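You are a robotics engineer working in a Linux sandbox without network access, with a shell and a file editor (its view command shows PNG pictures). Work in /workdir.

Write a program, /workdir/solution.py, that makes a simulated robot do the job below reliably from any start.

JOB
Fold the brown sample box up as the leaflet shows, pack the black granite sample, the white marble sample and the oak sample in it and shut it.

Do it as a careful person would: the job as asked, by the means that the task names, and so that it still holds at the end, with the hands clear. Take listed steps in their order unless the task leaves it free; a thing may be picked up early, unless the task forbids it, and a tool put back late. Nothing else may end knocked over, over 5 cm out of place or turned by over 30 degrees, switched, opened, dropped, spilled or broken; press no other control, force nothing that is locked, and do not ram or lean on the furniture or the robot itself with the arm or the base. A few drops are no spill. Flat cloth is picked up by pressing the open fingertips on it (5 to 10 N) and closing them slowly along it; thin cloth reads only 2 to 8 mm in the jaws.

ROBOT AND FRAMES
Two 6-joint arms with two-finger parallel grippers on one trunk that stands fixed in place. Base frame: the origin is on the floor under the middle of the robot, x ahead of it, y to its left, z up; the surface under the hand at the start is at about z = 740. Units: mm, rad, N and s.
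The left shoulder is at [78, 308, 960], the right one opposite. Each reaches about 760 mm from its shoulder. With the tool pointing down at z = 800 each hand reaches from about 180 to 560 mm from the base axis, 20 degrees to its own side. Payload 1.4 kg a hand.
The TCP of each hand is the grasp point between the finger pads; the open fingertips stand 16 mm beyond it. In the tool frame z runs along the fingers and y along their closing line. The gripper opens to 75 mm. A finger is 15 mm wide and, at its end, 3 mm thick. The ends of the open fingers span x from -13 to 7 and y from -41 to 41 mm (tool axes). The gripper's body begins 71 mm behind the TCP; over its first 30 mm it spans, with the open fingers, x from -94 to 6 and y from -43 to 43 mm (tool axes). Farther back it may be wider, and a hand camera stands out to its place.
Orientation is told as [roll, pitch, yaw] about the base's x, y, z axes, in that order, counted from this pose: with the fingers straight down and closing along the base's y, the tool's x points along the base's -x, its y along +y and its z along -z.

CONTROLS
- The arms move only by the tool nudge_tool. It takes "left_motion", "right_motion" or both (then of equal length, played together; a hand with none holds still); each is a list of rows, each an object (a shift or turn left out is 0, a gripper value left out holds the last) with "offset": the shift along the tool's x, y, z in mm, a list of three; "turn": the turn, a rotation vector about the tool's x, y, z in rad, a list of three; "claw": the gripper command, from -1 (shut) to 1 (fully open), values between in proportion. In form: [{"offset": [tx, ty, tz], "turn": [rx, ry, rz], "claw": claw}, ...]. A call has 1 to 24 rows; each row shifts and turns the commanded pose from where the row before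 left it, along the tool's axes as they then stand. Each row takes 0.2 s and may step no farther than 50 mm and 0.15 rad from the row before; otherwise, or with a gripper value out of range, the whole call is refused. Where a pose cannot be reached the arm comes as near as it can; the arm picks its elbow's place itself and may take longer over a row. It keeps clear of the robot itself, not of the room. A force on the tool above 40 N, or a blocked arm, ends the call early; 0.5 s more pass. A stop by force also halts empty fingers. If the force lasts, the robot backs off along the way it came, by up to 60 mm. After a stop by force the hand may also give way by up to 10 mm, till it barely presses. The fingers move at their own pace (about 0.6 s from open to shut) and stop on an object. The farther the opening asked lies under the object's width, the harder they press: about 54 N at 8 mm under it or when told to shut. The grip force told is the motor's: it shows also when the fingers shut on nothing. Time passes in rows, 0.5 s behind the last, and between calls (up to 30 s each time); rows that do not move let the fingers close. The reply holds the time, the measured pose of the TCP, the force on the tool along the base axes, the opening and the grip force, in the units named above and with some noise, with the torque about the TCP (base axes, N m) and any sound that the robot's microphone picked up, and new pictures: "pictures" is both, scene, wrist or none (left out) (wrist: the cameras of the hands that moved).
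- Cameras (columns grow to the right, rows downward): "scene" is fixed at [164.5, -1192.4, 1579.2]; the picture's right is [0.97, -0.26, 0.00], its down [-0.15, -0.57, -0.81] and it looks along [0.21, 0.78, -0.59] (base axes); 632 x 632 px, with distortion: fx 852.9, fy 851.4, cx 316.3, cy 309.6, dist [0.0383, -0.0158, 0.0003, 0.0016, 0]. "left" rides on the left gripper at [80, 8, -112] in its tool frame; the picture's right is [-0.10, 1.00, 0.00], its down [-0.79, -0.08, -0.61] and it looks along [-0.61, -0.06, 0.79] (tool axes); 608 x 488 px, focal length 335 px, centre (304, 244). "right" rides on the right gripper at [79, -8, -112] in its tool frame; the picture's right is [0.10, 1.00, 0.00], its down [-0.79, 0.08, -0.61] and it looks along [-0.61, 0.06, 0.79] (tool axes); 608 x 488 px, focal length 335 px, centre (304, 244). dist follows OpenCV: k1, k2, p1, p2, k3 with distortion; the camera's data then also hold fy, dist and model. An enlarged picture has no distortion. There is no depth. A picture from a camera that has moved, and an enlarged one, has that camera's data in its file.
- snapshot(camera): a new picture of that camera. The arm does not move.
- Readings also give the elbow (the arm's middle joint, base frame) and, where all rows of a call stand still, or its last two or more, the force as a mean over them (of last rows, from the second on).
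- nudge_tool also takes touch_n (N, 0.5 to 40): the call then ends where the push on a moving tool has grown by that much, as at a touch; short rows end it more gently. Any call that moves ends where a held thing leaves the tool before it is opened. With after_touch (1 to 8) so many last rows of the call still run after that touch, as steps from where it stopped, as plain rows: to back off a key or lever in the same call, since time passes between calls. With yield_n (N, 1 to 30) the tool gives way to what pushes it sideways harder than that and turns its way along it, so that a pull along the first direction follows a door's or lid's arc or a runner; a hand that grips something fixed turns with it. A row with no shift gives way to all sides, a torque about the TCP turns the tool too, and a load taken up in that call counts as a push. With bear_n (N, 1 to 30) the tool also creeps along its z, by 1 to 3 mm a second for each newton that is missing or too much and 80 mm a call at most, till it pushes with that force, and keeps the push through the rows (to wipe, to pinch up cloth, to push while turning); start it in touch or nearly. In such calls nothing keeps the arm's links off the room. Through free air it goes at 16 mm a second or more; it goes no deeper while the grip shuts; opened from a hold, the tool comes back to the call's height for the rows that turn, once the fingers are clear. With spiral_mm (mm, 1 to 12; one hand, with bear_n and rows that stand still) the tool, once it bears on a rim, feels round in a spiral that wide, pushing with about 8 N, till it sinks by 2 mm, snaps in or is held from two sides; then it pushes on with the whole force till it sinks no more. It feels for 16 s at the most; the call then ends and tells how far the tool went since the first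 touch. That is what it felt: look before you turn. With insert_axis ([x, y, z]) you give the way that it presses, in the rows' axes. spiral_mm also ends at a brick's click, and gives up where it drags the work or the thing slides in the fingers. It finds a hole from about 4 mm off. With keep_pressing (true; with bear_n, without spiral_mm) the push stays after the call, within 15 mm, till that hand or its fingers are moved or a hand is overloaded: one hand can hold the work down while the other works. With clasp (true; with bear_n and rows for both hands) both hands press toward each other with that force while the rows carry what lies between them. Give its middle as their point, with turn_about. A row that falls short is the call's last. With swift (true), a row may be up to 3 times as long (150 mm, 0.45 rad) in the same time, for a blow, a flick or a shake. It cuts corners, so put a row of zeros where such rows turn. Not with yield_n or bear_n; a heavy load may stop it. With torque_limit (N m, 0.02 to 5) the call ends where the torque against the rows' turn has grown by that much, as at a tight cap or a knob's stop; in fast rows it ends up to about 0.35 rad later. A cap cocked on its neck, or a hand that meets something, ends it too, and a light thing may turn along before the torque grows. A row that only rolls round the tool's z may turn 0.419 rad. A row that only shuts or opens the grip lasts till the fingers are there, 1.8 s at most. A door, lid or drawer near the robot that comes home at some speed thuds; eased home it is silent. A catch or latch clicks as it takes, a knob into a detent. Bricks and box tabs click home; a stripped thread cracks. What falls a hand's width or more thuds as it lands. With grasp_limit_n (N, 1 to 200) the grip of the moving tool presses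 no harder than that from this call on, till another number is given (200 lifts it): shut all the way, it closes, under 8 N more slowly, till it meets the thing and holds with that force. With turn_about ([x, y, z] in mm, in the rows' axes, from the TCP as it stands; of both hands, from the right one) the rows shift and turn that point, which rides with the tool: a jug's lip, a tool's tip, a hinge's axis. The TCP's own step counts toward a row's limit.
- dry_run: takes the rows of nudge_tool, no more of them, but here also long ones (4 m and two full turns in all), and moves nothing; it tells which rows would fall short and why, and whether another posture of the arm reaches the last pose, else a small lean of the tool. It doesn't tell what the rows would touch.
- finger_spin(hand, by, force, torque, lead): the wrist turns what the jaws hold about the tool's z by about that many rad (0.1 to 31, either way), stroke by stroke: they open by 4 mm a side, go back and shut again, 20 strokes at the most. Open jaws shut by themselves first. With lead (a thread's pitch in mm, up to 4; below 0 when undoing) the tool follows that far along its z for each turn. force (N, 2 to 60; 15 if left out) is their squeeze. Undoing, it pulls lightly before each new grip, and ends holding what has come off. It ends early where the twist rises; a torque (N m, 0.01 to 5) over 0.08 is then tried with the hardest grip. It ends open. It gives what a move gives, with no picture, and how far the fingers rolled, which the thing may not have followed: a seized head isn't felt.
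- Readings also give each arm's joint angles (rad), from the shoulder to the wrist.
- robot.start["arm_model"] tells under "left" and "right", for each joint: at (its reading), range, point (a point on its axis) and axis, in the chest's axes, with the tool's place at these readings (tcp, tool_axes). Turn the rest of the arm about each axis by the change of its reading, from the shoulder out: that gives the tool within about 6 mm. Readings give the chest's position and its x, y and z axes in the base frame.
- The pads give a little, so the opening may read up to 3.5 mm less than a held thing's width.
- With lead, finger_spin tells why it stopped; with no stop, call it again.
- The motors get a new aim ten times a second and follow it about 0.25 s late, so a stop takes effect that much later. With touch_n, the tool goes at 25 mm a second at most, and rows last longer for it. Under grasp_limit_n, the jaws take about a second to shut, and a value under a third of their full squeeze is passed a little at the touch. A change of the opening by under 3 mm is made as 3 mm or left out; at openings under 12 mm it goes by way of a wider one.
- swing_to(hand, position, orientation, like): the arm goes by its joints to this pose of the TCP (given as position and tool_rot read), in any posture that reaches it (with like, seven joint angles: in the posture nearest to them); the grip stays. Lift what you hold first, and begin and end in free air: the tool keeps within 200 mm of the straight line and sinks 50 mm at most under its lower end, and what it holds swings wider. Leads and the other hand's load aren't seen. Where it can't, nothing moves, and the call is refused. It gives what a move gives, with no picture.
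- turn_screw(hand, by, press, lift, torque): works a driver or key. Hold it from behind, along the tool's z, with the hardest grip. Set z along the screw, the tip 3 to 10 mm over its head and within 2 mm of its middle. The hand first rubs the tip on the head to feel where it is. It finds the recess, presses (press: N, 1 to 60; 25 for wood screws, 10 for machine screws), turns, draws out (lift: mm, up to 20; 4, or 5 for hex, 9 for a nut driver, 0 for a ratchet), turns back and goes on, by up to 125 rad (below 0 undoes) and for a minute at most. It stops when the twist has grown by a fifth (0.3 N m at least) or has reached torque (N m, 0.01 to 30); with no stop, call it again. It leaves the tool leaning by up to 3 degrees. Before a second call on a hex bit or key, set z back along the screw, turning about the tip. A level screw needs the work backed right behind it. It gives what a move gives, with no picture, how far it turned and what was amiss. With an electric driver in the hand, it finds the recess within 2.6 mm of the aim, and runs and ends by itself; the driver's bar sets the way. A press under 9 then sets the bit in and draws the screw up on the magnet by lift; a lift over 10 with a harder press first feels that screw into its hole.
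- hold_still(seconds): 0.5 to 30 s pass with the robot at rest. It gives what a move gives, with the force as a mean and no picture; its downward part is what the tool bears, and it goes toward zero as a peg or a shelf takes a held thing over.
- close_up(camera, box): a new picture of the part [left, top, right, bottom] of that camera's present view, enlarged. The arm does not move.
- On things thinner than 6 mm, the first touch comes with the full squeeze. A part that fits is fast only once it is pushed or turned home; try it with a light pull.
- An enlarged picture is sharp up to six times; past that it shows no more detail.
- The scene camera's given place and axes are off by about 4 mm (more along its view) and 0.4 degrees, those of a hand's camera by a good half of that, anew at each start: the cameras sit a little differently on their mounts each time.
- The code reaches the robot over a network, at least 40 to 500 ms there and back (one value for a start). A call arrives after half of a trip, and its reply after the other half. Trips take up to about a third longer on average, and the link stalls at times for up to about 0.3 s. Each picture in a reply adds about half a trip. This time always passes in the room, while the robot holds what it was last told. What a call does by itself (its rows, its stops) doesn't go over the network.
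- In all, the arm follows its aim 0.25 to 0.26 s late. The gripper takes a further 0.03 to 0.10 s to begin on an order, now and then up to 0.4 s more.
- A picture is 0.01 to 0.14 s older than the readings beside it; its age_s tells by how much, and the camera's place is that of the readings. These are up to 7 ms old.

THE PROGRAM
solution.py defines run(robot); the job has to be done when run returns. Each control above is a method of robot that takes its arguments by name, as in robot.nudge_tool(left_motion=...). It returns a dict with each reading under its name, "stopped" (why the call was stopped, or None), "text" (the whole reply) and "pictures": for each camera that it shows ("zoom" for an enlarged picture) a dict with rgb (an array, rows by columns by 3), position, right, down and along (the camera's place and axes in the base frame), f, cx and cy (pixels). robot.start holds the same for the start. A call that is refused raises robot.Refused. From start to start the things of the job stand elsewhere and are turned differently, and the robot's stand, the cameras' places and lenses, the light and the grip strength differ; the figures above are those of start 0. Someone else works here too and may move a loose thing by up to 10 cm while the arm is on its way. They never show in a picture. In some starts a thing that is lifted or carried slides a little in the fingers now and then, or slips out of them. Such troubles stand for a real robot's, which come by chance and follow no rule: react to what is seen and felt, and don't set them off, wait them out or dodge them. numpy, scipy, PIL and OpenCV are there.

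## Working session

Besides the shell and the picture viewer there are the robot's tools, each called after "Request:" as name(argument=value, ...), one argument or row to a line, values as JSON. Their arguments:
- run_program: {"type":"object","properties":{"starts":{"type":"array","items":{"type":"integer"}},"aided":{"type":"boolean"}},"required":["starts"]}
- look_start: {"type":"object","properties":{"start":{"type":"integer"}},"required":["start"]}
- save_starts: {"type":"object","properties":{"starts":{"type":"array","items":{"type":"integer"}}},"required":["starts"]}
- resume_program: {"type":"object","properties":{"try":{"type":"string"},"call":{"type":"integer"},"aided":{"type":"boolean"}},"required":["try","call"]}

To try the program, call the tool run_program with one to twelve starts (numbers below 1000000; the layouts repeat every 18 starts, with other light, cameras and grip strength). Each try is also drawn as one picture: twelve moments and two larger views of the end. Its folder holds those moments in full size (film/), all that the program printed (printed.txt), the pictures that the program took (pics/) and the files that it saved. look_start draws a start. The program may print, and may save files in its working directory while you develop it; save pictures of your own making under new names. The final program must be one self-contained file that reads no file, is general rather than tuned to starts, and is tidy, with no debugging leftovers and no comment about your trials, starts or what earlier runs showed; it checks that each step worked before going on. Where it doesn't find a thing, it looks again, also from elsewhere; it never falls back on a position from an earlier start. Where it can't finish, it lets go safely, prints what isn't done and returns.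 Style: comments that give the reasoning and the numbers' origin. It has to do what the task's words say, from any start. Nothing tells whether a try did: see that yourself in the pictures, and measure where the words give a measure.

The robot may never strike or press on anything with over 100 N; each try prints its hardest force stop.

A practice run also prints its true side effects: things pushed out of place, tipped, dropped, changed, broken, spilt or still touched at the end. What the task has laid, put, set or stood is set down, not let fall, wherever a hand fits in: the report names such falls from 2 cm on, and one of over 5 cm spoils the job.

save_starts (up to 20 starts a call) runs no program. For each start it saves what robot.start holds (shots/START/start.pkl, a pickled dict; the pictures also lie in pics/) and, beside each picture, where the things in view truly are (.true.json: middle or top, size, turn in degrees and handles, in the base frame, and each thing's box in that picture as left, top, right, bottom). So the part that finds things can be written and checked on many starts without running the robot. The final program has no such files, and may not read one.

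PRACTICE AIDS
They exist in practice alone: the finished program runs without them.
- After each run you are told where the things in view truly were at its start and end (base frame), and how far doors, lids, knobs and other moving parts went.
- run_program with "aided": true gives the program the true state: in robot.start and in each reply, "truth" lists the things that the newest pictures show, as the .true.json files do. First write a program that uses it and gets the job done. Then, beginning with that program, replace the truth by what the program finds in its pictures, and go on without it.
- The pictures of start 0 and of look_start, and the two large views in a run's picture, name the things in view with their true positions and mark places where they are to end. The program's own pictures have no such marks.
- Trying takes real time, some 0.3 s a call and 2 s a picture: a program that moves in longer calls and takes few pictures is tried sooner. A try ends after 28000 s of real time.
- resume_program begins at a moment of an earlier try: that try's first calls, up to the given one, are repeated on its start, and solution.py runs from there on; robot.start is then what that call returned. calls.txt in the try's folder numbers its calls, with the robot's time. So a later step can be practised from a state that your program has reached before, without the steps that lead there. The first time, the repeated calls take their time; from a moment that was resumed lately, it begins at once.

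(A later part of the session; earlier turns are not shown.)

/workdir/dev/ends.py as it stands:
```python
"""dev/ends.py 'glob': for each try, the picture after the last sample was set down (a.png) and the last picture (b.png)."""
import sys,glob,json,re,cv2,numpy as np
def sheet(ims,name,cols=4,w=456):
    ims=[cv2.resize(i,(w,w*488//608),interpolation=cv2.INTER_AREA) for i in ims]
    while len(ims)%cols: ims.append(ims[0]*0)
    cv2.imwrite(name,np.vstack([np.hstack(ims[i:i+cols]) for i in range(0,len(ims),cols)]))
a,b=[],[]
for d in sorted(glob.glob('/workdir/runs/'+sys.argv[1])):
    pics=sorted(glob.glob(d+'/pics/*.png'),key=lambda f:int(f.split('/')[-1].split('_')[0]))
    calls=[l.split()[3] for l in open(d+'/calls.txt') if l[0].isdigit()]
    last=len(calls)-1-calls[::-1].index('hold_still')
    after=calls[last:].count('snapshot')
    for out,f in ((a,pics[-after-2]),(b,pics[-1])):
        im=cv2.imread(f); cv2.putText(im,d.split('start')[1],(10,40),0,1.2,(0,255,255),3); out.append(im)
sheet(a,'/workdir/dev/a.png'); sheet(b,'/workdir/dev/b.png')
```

Request:
run_program(
  starts=[199,200,201,202,203,207],
  aided=false,
)

```text
start 199: the program ran to its end; ended at 1402 s after 694 calls; force stops 0; side effects: none; picture: runs/089_start199/film.png
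truly, at the start (base frame, mm): brown sample box middle [380.0, -167.0, 741.0], turned -148.0 degrees; black granite sample middle [646.0, 200.0, 762.0], turned 123.0 degrees; brown sample box inside top [381.0, -169.0, 743.0], turned -148.0 degrees; white marble sample middle [572.0, 158.0, 762.0], turned 116.0 degrees; oak sample middle [498.0, 116.0, 762.0], turned 122.0 degrees; brown sample box front wall middle [325.0, -78.0, 741.0], turned to -0.0 degrees (shut 90.0, open 0.0); brown sample box right side middle [282.0, -228.0, 741.0], turned to 0.0 degrees (shut 90.0, open 0.0); brown sample box wall top middle [310.0, -55.0, 741.0], turned to -0.0 degrees (shut 90.0, open 0.0); brown sample box back wall middle [435.0, -257.0, 741.0], turned to -0.0 degrees (shut 90.0, open 0.0); brown sample box left side middle [478.0, -107.0, 741.0], turned to 0.0 degrees (shut 90.0, open 0.0); brown sample box right front ear middle [226.0, -137.0, 741.0], turned to -0.0 degrees (shut 90.0, open 0.0); brown sample box inner wall middle [297.0, -32.0, 741.0], turned to 0.0 degrees (shut 90.0, open 0.0); green plug middle [496.0, 494.0, 758.0], turned -176.0 degrees; brown sample box left front ear middle [421.0, -15.0, 741.0], turned to -0.0 degrees (shut 90.0, open 0.0); brown sample box right back ear middle [337.0, -317.0, 741.0], turned to 0.0 degrees (shut 90.0, open 0.0); brown sample box left back ear middle [533.0, -196.0, 741.0], turned to 0.0 degrees (shut 90.0, open 0.0)
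truly, at the end (base frame, mm): brown sample box middle [330.0, 46.0, 741.0], turned -176.0 degrees; brown sample box inside top [331.0, 45.0, 743.0], turned -176.0 degrees; brown sample box wall top middle [324.0, 125.0, 789.0], turned to 89.5 degrees (shut 90.0, open 0.0); brown sample box front wall middle [324.0, 128.0, 765.0], turned to 89.4 degrees (shut 90.0, open 0.0); brown sample box inner wall middle [325.0, 121.0, 765.0], turned to 89.7 degrees (shut 90.0, open 0.0); brown sample box lid flap middle [325.0, 116.0, 766.0], turned to 85.8 degrees (shut 90.0, open 0.0); blue plug middle [535.0, 532.0, 758.0], turned 176.0 degrees; brown sample box right back ear middle [271.0, -37.0, 765.0], turned to 89.4 degrees (shut 90.0, open 0.0); brown sample box back wall middle [337.0, -36.0, 765.0], turned to 87.4 degrees (shut 90.0, open 0.0); brown sample box lid middle [331.0, 39.0, 787.0], turned to 93.9 degrees (shut 90.0, open 0.0); brown sample box right side middle [239.0, 40.0, 765.0], turned to 89.4 degrees (shut 90.0, open 0.0); brown sample box right lid wing middle [243.0, 35.0, 769.0], turned to 88.1 degrees (shut 90.0, open 0.0); brown sample box left side middle [422.0, 53.0, 765.0], turned to 89.4 degrees (shut 90.0, open 0.0); brown sample box left lid wing middle [418.0, 49.0, 769.0], turned to 88.3 degrees (shut 90.0, open 0.0); sample board middle [572.0, 158.0, 746.0], turned 120.0 degrees
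truly, parts that move: brown sample box front wall turns from 90 (shut) to 0 (open) degrees: -0 at the start, -0.1 to 90.8 on the way, 89.4 at the end; brown sample box right side turns from 90 (shut) to 0 (open) degrees: 0 at the start, 0 to 139.2 on the way, 89.4 at the end; brown sample box wall top turns from 90 (shut) to 0 (open) degrees: -0 at the start, -0 to 89.6 on the way, 89.5 at the end; brown sample box back wall turns from 90 (shut) to 0 (open) degrees: -0 at the start, -1 to 90.5 on the way, 87.4 at the end; brown sample box left side turns from 90 (shut) to 0 (open) degrees: 0 at the start, 0 to 138.5 on the way, 89.4 at the end; brown sample box right front ear turns from 90 (shut) to 0 (open) degrees: -0 at the start, -9.9 to 158.6 on the way, 89.6 at the end; brown sample box inner wall turns from 90 (shut) to 0 (open) degrees: 0 at the start, -0.6 to 113.6 on the way, 89.7 at the end; brown sample box left front ear turns from 90 (shut) to 0 (open) degrees: -0 at the start, -8.4 to 154 on the way, 89.6 at the end
black sample: it has slipped out of the jaws
white sample: it has slipped out of the jaws
The box is folded, packed and shut.

start 200: the program ran to its end; ended at 1327 s after 671 calls; force stops 0; side effects: none; picture: runs/089_start200/film.png
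truly, at the start (base frame, mm): brown sample box middle [307.0, -81.0, 741.0], turned -176.0 degrees; black granite sample middle [512.0, 237.0, 762.0], turned 99.0 degrees; brown sample box inside top [307.0, -83.0, 743.0], turned -176.0 degrees; white marble sample middle [428.0, 228.0, 762.0], turned 92.0 degrees; oak sample middle [343.0, 220.0, 762.0], turned 98.0 degrees; brown sample box front wall middle [300.0, 24.0, 741.0], turned to -0.0 degrees (shut 90.0, open 0.0); brown sample box left side middle [422.0, -74.0, 741.0], turned to 0.0 degrees (shut 90.0, open 0.0); brown sample box back wall middle [313.0, -186.0, 741.0], turned to -0.0 degrees (shut 90.0, open 0.0); brown sample box wall top middle [298.0, 51.0, 741.0], turned to -0.0 degrees (shut 90.0, open 0.0); brown sample box right side middle [192.0, -89.0, 741.0], turned to 0.0 degrees (shut 90.0, open 0.0); sample board middle [428.0, 228.0, 746.0], turned 96.0 degrees; brown sample box left front ear middle [415.0, 33.0, 741.0], turned to -0.0 degrees (shut 90.0, open 0.0); brown sample box left back ear middle [428.0, -179.0, 741.0], turned to 0.0 degrees (shut 90.0, open 0.0); brown sample box inner wall middle [297.0, 77.0, 741.0], turned to 0.0 degrees (shut 90.0, open 0.0); brown sample box right front ear middle [185.0, 19.0, 741.0], turned to -0.0 degrees (shut 90.0, open 0.0); brown sample box right back ear middle [198.0, -193.0, 741.0], turned to 0.0 degrees (shut 90.0, open 0.0)
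truly, at the end (base frame, mm): brown sample box middle [329.0, 4.0, 741.0], turned -177.0 degrees; brown sample box inside top [329.0, 2.0, 743.0], turned -177.0 degrees; sample board middle [428.0, 228.0, 746.0], turned 96.0 degrees; brown sample box wall top middle [325.0, 82.0, 789.0], turned to 87.8 degrees (shut 90.0, open 0.0); brown sample box front wall middle [325.0, 86.0, 765.0], turned to 89.4 degrees (shut 90.0, open 0.0); brown sample box inner wall middle [325.0, 79.0, 766.0], turned to 91.3 degrees (shut 90.0, open 0.0); brown sample box lid flap middle [326.0, 74.0, 768.0], turned to 86.3 degrees (shut 90.0, open 0.0); brown sample box back wall middle [334.0, -79.0, 765.0], turned to 87.3 degrees (shut 90.0, open 0.0); brown sample box lid middle [330.0, -3.0, 788.0], turned to 93.3 degrees (shut 90.0, open 0.0); brown sample box right side middle [238.0, -1.0, 765.0], turned to 89.3 degrees (shut 90.0, open 0.0); brown sample box right lid wing middle [242.0, -5.0, 770.0], turned to 88.0 degrees (shut 90.0, open 0.0); brown sample box left side middle [421.0, 9.0, 765.0], turned to 89.3 degrees (shut 90.0, open 0.0); brown sample box left lid wing middle [417.0, 4.0, 770.0], turned to 87.9 degrees (shut 90.0, open 0.0)
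truly, parts that move: brown sample box front wall turns from 90 (shut) to 0 (open) degrees: -0 at the start, -0.1 to 90.8 on the way, 89.4 at the end; brown sample box left side turns from 90 (shut) to 0 (open) degrees: 0 at the start, 0 to 136.8 on the way, 89.3 at the end; brown sample box back wall turns from 90 (shut) to 0 (open) degrees: -0 at the start, -1 to 90.5 on the way, 87.3 at the end; brown sample box wall top turns from 90 (shut) to 0 (open) degrees: -0 at the start, -0 to 89 on the way, 87.8 at the end; brown sample box right side turns from 90 (shut) to 0 (open) degrees: 0 at the start, 0 to 138.3 on the way, 89.3 at the end; brown sample box left front ear turns from 90 (shut) to 0 (open) degrees: -0 at the start, -3.3 to 153.3 on the way, 89.6 at the end; brown sample box left back ear turns from 90 (shut) to 0 (open) degrees: 0 at the start, -3.4 to 160.5 on the way, 89.4 at the end; brown sample box inner wall turns from 90 (shut) to 0 (open) degrees: 0 at the start, -0.6 to 122.1 on the way, 91.3 at the end
front wall: the inner wall doesn't turn down
far wing: the move was cut short
The box is folded, packed and shut.

start 201: the program ran to its end; ended at 1369 s after 754 calls; force stops 0; side effects: none; picture: runs/089_start201/film.png
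truly, at the start (base frame, mm): brown sample box middle [347.0, 3.0, 741.0], turned 169.0 degrees; black granite sample middle [553.0, 326.0, 762.0], turned 106.0 degrees; brown sample box inside top [347.0, 1.0, 743.0], turned 169.0 degrees; white marble sample middle [470.0, 307.0, 762.0], turned 99.0 degrees; oak sample middle [388.0, 287.0, 762.0], turned 105.0 degrees; brown sample box right side middle [234.0, 25.0, 741.0], turned to 0.0 degrees (shut 90.0, open 0.0); brown sample box right back ear middle [215.0, -78.0, 741.0], turned to 0.0 degrees (shut 90.0, open 0.0); brown sample box back wall middle [327.0, -100.0, 741.0], turned to -0.0 degrees (shut 90.0, open 0.0); brown sample box right front ear middle [255.0, 130.0, 741.0], turned to -0.0 degrees (shut 90.0, open 0.0); brown sample box right lid wing middle [205.0, -182.0, 741.0], turned to 0.0 degrees (shut 90.0, open 0.0); brown sample box front wall middle [367.0, 107.0, 741.0], turned to -0.0 degrees (shut 90.0, open 0.0); brown sample box lid middle [308.0, -198.0, 741.0], turned to 0.0 degrees (shut 90.0, open 0.0); brown sample box inner wall middle [377.0, 159.0, 741.0], turned to 0.0 degrees (shut 90.0, open 0.0); sample board middle [470.0, 307.0, 746.0], turned 103.0 degrees; brown sample box wall top middle [372.0, 133.0, 741.0], turned to -0.0 degrees (shut 90.0, open 0.0); brown sample box left side middle [460.0, -19.0, 741.0], turned to 0.0 degrees (shut 90.0, open 0.0)
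truly, at the end (base frame, mm): brown sample box middle [347.0, 12.0, 741.0], turned -180.0 degrees; sample board middle [471.0, 307.0, 746.0], turned 103.0 degrees; brown sample box wall top middle [347.0, 91.0, 789.0], turned to 90.6 degrees (shut 90.0, open 0.0); brown sample box front wall middle [347.0, 94.0, 765.0], turned to 89.4 degrees (shut 90.0, open 0.0); brown sample box inner wall middle [347.0, 87.0, 765.0], turned to 88.6 degrees (shut 90.0, open 0.0); brown sample box lid flap middle [347.0, 82.0, 767.0], turned to 86.1 degrees (shut 90.0, open 0.0); brown sample box right back ear middle [282.0, -67.0, 765.0], turned to 89.4 degrees (shut 90.0, open 0.0); brown sample box back wall middle [347.0, -71.0, 765.0], turned to 87.3 degrees (shut 90.0, open 0.0); blue plug middle [434.0, 665.0, 758.0], turned -180.0 degrees; brown sample box right side middle [255.0, 12.0, 765.0], turned to 89.6 degrees (shut 90.0, open 0.0); brown sample box right lid wing middle [259.0, 8.0, 769.0], turned to 87.7 degrees (shut 90.0, open 0.0); brown sample box lid middle [347.0, 5.0, 787.0], turned to 93.6 degrees (shut 90.0, open 0.0); downlight board middle [612.0, 610.0, 773.0], turned -174.0 degrees; brown sample box left side middle [438.0, 12.0, 765.0], turned to 90.1 degrees (shut 90.0, open 0.0); green lead middle [589.0, 643.0, 755.0]
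truly, parts that move: brown sample box right side turns from 90 (shut) to 0 (open) degrees: 0 at the start, 0 to 135.3 on the way, 89.6 at the end; brown sample box right back ear turns from 90 (shut) to 0 (open) degrees: 0 at the start, -1.9 to 159.5 on the way, 89.4 at the end; brown sample box back wall turns from 90 (shut) to 0 (open) degrees: -0 at the start, -0.8 to 90.6 on the way, 87.3 at the end; brown sample box right front ear turns from 90 (shut) to 0 (open) degrees: -0 at the start, -1.9 to 160.7 on the way, 89.6 at the end; brown sample box right lid wing turns from 90 (shut) to 0 (open) degrees: 0 at the start, 0 to 148.4 on the way, 87.7 at the end; brown sample box front wall turns from 90 (shut) to 0 (open) degrees: -0 at the start, -0.1 to 92.1 on the way, 89.4 at the end; brown sample box lid turns from 90 (shut) to 0 (open) degrees: 0 at the start, -0.3 to 93.6 on the way, 93.6 at the end; brown sample box inner wall turns from 90 (shut) to 0 (open) degrees: 0 at the start, -0.6 to 108.1 on the way, 88.6 at the end
black sample: it has slipped out of the jaws
white sample: it has slipped out of the jaws
The box is folded, packed and shut.

start 202: the program ran to its end; ended at 1518 s after 805 calls; force stops 1, the hardest at 40 N; side effects: none; picture: runs/089_start202/film.png
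truly, at the start (base frame, mm): brown sample box middle [430.0, -36.0, 741.0], turned 163.0 degrees; black granite sample middle [463.0, 298.0, 762.0], turned -109.0 degrees; brown sample box inside top [429.0, -37.0, 743.0], turned 163.0 degrees; white marble sample middle [541.0, 266.0, 762.0], turned -116.0 degrees; oak sample middle [620.0, 235.0, 762.0], turned -110.0 degrees; brown sample box right side middle [320.0, -2.0, 741.0], turned to 0.0 degrees (shut 90.0, open 0.0); brown sample box right back ear middle [289.0, -103.0, 741.0], turned to 0.0 degrees (shut 90.0, open 0.0); brown sample box right front ear middle [351.0, 100.0, 741.0], turned to -0.0 degrees (shut 90.0, open 0.0); brown sample box back wall middle [399.0, -137.0, 741.0], turned to -0.0 degrees (shut 90.0, open 0.0); sample board middle [541.0, 266.0, 746.0], turned -112.0 degrees; brown sample box right lid wing middle [269.0, -205.0, 741.0], turned to 0.0 degrees (shut 90.0, open 0.0); brown sample box inner wall middle [476.0, 116.0, 741.0], turned to 0.0 degrees (shut 90.0, open 0.0); brown sample box front wall middle [460.0, 65.0, 741.0], turned to -0.0 degrees (shut 90.0, open 0.0); brown sample box wall top middle [468.0, 91.0, 741.0], turned to -0.0 degrees (shut 90.0, open 0.0); brown sample box lid middle [370.0, -232.0, 741.0], turned to 0.0 degrees (shut 90.0, open 0.0); brown sample box left side middle [540.0, -69.0, 741.0], turned to 0.0 degrees (shut 90.0, open 0.0)
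truly, at the end (base frame, mm): brown sample box middle [328.0, 15.0, 741.0], turned -177.0 degrees; brown sample box wall top middle [324.0, 93.0, 789.0], turned to 89.7 degrees (shut 90.0, open 0.0); green plug middle [456.0, 578.0, 758.0], turned -172.0 degrees; brown sample box front wall middle [324.0, 97.0, 765.0], turned to 89.4 degrees (shut 90.0, open 0.0); brown sample box inner wall middle [325.0, 90.0, 765.0], turned to 89.5 degrees (shut 90.0, open 0.0); brown sample box lid flap middle [325.0, 85.0, 765.0], turned to 85.5 degrees (shut 90.0, open 0.0); sample board middle [541.0, 266.0, 746.0], turned -112.0 degrees; brown sample box back wall middle [333.0, -68.0, 765.0], turned to 87.4 degrees (shut 90.0, open 0.0); blue plug middle [492.0, 619.0, 758.0], turned 180.0 degrees; brown sample box lid middle [329.0, 8.0, 786.0], turned to 94.1 degrees (shut 90.0, open 0.0); brown sample box right side middle [237.0, 10.0, 765.0], turned to 89.5 degrees (shut 90.0, open 0.0); brown sample box right lid wing middle [241.0, 6.0, 768.0], turned to 88.2 degrees (shut 90.0, open 0.0); brown sample box left side middle [420.0, 20.0, 765.0], turned to 89.5 degrees (shut 90.0, open 0.0); brown sample box left lid wing middle [416.0, 15.0, 768.0], turned to 89.2 degrees (shut 90.0, open 0.0)
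truly, parts that move: brown sample box right side turns from 90 (shut) to 0 (open) degrees: 0 at the start, 0 to 138.3 on the way, 89.5 at the end; brown sample box right back ear turns from 90 (shut) to 0 (open) degrees: 0 at the start, -7 to 168.4 on the way, 89.4 at the end; brown sample box right front ear turns from 90 (shut) to 0 (open) degrees: -0 at the start, -7 to 161.9 on the way, 89.6 at the end; brown sample box back wall turns from 90 (shut) to 0 (open) degrees: -0 at the start, -0.8 to 90.6 on the way, 87.4 at the end; brown sample box right lid wing turns from 90 (shut) to 0 (open) degrees: 0 at the start, 0 to 148.7 on the way, 88.2 at the end; brown sample box inner wall turns from 90 (shut) to 0 (open) degrees: 0 at the start, -1.4 to 110.8 on the way, 89.5 at the end; brown sample box front wall turns from 90 (shut) to 0 (open) degrees: -0 at the start, -0.1 to 91.6 on the way, 89.4 at the end; brown sample box wall top turns from 90 (shut) to 0 (open) degrees: -0 at the start, -0 to 90.8 on the way, 89.7 at the end
white sample: the move was cut short
The box is folded, packed and shut.

start 203: the program ran to its end; ended at 1557 s after 813 calls; force stops 1, the hardest at 61 N; side effects: none; picture: runs/089_start203/film.png
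truly, at the start (base frame, mm): brown sample box middle [288.0, -103.0, 741.0], turned 143.0 degrees; black granite sample middle [411.0, 111.0, 762.0], turned -65.0 degrees; brown sample box inside top [287.0, -104.0, 743.0], turned 143.0 degrees; white marble sample middle [490.0, 143.0, 762.0], turned -72.0 degrees; oak sample middle [569.0, 176.0, 762.0], turned -66.0 degrees; brown sample box front wall middle [351.0, -19.0, 741.0], turned to -0.0 degrees (shut 90.0, open 0.0); brown sample box left side middle [380.0, -172.0, 741.0], turned to 0.0 degrees (shut 90.0, open 0.0); brown sample box wall top middle [368.0, 3.0, 741.0], turned to -0.0 degrees (shut 90.0, open 0.0); brown sample box left front ear middle [445.0, -86.0, 741.0], turned to -0.0 degrees (shut 90.0, open 0.0); brown sample box back wall middle [225.0, -187.0, 741.0], turned to -0.0 degrees (shut 90.0, open 0.0); brown sample box inner wall middle [383.0, 24.0, 741.0], turned to 0.0 degrees (shut 90.0, open 0.0); brown sample box right side middle [196.0, -34.0, 741.0], turned to 0.0 degrees (shut 90.0, open 0.0); brown sample box right front ear middle [261.0, 52.0, 741.0], turned to -0.0 degrees (shut 90.0, open 0.0); brown sample box left back ear middle [317.0, -256.0, 741.0], turned to 0.0 degrees (shut 90.0, open 0.0); brown sample box lid middle [165.0, -267.0, 741.0], turned to -0.0 degrees (shut 90.0, open 0.0); brown sample box left lid wing middle [247.0, -332.0, 741.0], turned to 0.0 degrees (shut 90.0, open 0.0)
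truly, at the end (base frame, mm): green plug middle [449.0, 498.0, 758.0], turned -180.0 degrees; blue plug middle [491.0, 534.0, 758.0], turned 172.0 degrees; brown sample box back wall middle [321.0, -128.0, 765.0], turned to 87.4 degrees (shut 90.0, open 0.0); sample board middle [490.0, 143.0, 746.0], turned -68.0 degrees; box leaflet middle [590.0, -239.0, 873.0], turned -86.0 degrees; brown sample box lid middle [315.0, -53.0, 787.0], turned to 93.7 degrees (shut 90.0, open 0.0); brown sample box right lid wing middle [227.0, -57.0, 769.0], turned to 88.1 degrees (shut 90.0, open 0.0); brown sample box wall top middle [307.0, 33.0, 789.0], turned to 89.2 degrees (shut 90.0, open 0.0); brown sample box right side middle [222.0, -53.0, 765.0], turned to 89.4 degrees (shut 90.0, open 0.0); brown sample box front wall middle [307.0, 36.0, 765.0], turned to 89.4 degrees (shut 90.0, open 0.0); brown sample box inner wall middle [308.0, 29.0, 765.0], turned to 89.9 degrees (shut 90.0, open 0.0); brown sample box lid flap middle [308.0, 24.0, 766.0], turned to 85.9 degrees (shut 90.0, open 0.0); brown sample box left side middle [405.0, -38.0, 765.0], turned to 89.4 degrees (shut 90.0, open 0.0); downlight board middle [659.0, 454.0, 773.0], turned 177.0 degrees; green lead middle [641.0, 490.0, 755.0]
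truly, parts that move: brown sample box front wall turns from 90 (shut) to 0 (open) degrees: -0 at the start, -0 to 91.1 on the way, 89.4 at the end; brown sample box left side turns from 90 (shut) to 0 (open) degrees: 0 at the start, 0 to 138.5 on the way, 89.4 at the end; brown sample box wall top turns from 90 (shut) to 0 (open) degrees: -0 at the start, -0 to 95.2 on the way, 89.2 at the end; brown sample box left front ear turns from 90 (shut) to 0 (open) degrees: -0 at the start, -8.4 to 158.8 on the way, 89.6 at the end; brown sample box back wall turns from 90 (shut) to 0 (open) degrees: -0 at the start, -1.1 to 90.5 on the way, 87.4 at the end; brown sample box inner wall turns from 90 (shut) to 0 (open) degrees: 0 at the start, -1.1 to 109.7 on the way, 89.9 at the end; brown sample box right side turns from 90 (shut) to 0 (open) degrees: 0 at the start, 0 to 139.8 on the way, 89.4 at the end; brown sample box right front ear turns from 90 (shut) to 0 (open) degrees: -0 at the start, -7.7 to 161.6 on the way, 89.6 at the end
front wall: the move was cut short
near wing: the move was cut short
The box is folded, packed and shut.

start 207: the program ran to its end; ended at 1523 s after 775 calls; force stops 0; side effects: none; picture: runs/089_start207/film.png
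truly, at the start (base frame, mm): brown sample box middle [299.0, -128.0, 741.0], turned 169.0 degrees; black granite sample middle [312.0, 155.0, 762.0], turned -100.0 degrees; brown sample box inside top [298.0, -130.0, 743.0], turned 169.0 degrees; white marble sample middle [395.0, 136.0, 762.0], turned -107.0 degrees; oak sample middle [478.0, 117.0, 762.0], turned -101.0 degrees; sample board middle [395.0, 136.0, 746.0], turned -103.0 degrees; brown sample box front wall middle [318.0, -24.0, 741.0], turned to -0.0 degrees (shut 90.0, open 0.0); brown sample box left side middle [412.0, -149.0, 741.0], turned to 0.0 degrees (shut 90.0, open 0.0); brown sample box wall top middle [323.0, 2.0, 741.0], turned to -0.0 degrees (shut 90.0, open 0.0); brown sample box inner wall middle [328.0, 28.0, 741.0], turned to 0.0 degrees (shut 90.0, open 0.0); brown sample box back wall middle [279.0, -231.0, 741.0], turned to -0.0 degrees (shut 90.0, open 0.0); brown sample box right side middle [185.0, -107.0, 741.0], turned to 0.0 degrees (shut 90.0, open 0.0); brown sample box left front ear middle [431.0, -44.0, 741.0], turned to -0.0 degrees (shut 90.0, open 0.0); brown sample box right front ear middle [205.0, -1.0, 741.0], turned to -0.0 degrees (shut 90.0, open 0.0); brown sample box left back ear middle [392.0, -252.0, 741.0], turned to 0.0 degrees (shut 90.0, open 0.0); brown sample box lid middle [261.0, -330.0, 741.0], turned to 0.0 degrees (shut 90.0, open 0.0)
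truly, at the end (base frame, mm): brown sample box middle [325.0, -24.0, 741.0], turned -172.0 degrees; brown sample box inside top [325.0, -26.0, 743.0], turned -172.0 degrees; green plug middle [464.0, 449.0, 758.0], turned 177.0 degrees; blue plug middle [507.0, 482.0, 758.0], turned 169.0 degrees; brown sample box right back ear middle [270.0, -110.0, 765.0], turned to 89.4 degrees (shut 90.0, open 0.0); brown sample box back wall middle [336.0, -106.0, 765.0], turned to 87.4 degrees (shut 90.0, open 0.0); sample board middle [395.0, 136.0, 746.0], turned -103.0 degrees; brown sample box wall top middle [314.0, 54.0, 789.0], turned to 87.3 degrees (shut 90.0, open 0.0); brown sample box front wall middle [314.0, 57.0, 765.0], turned to 89.4 degrees (shut 90.0, open 0.0); brown sample box inner wall middle [315.0, 50.0, 766.0], turned to 91.8 degrees (shut 90.0, open 0.0); brown sample box right lid wing middle [239.0, -40.0, 769.0], turned to 88.5 degrees (shut 90.0, open 0.0); brown sample box lid middle [326.0, -31.0, 787.0], turned to 93.7 degrees (shut 90.0, open 0.0); box leaflet middle [622.0, -235.0, 873.0], turned -109.0 degrees; brown sample box lid flap middle [316.0, 46.0, 767.0], turned to 85.9 degrees (shut 90.0, open 0.0); brown sample box right side middle [234.0, -36.0, 765.0], turned to 89.4 degrees (shut 90.0, open 0.0); green lead middle [655.0, 430.0, 755.0]
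truly, parts that move: brown sample box front wall turns from 90 (shut) to 0 (open) degrees: -0 at the start, -0.1 to 90.9 on the way, 89.4 at the end; brown sample box left side turns from 90 (shut) to 0 (open) degrees: 0 at the start, 0 to 140.6 on the way, 89.4 at the end; brown sample box wall top turns from 90 (shut) to 0 (open) degrees: -0 at the start, -0 to 87.8 on the way, 87.3 at the end; brown sample box inner wall turns from 90 (shut) to 0 (open) degrees: 0 at the start, -0.6 to 122.4 on the way, 91.8 at the end; brown sample box back wall turns from 90 (shut) to 0 (open) degrees: -0 at the start, -0.7 to 90.5 on the way, 87.4 at the end; brown sample box right side turns from 90 (shut) to 0 (open) degrees: 0 at the start, 0 to 137.2 on the way, 89.4 at the end; brown sample box left front ear turns from 90 (shut) to 0 (open) degrees: -0 at the start, -9.4 to 151.6 on the way, 89.6 at the end; brown sample box right front ear turns from 90 (shut) to 0 (open) degrees: -0 at the start, -5.6 to 158.4 on the way, 89.6 at the end
far wing: the far wing isn't in the jaws
The box is folded, packed and shut.
```

```bash
cd /workdir; sed -i 's/cols=4,w=456/cols=3,w=456/' dev/ends.py; python3 dev/ends.py '089_*'; cmp solution.py solution_087.py && cmp solution.py runs/089_start207/solution.py && echo same
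```

```text
same
```

View /workdir/dev/a.png

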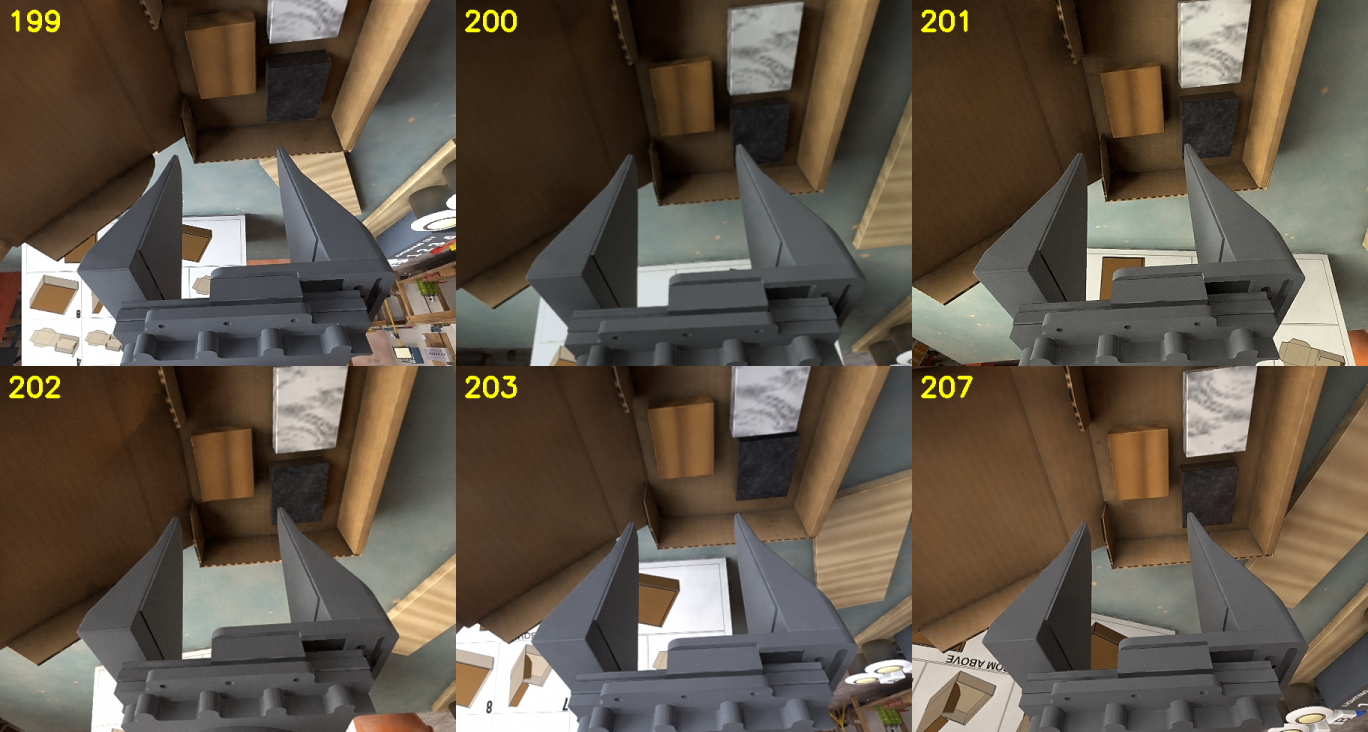

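View /workdir/dev/b.png

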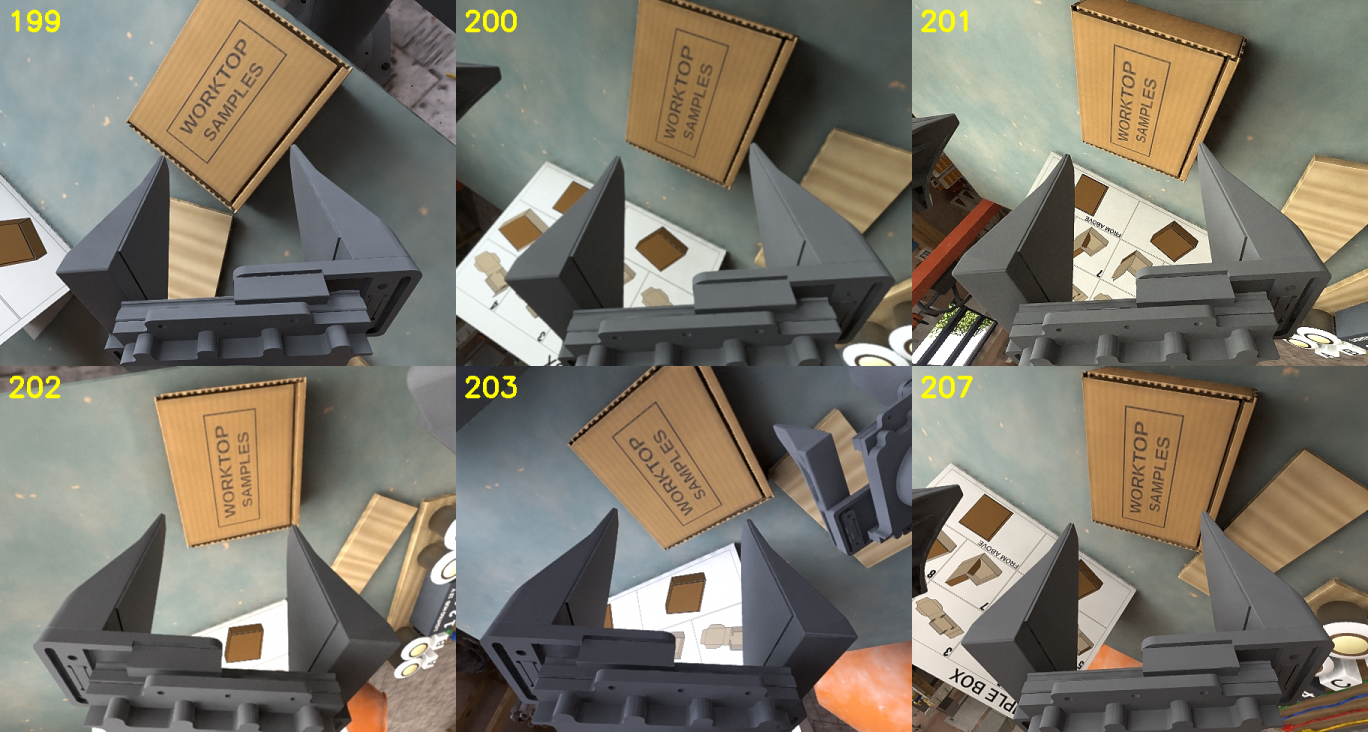

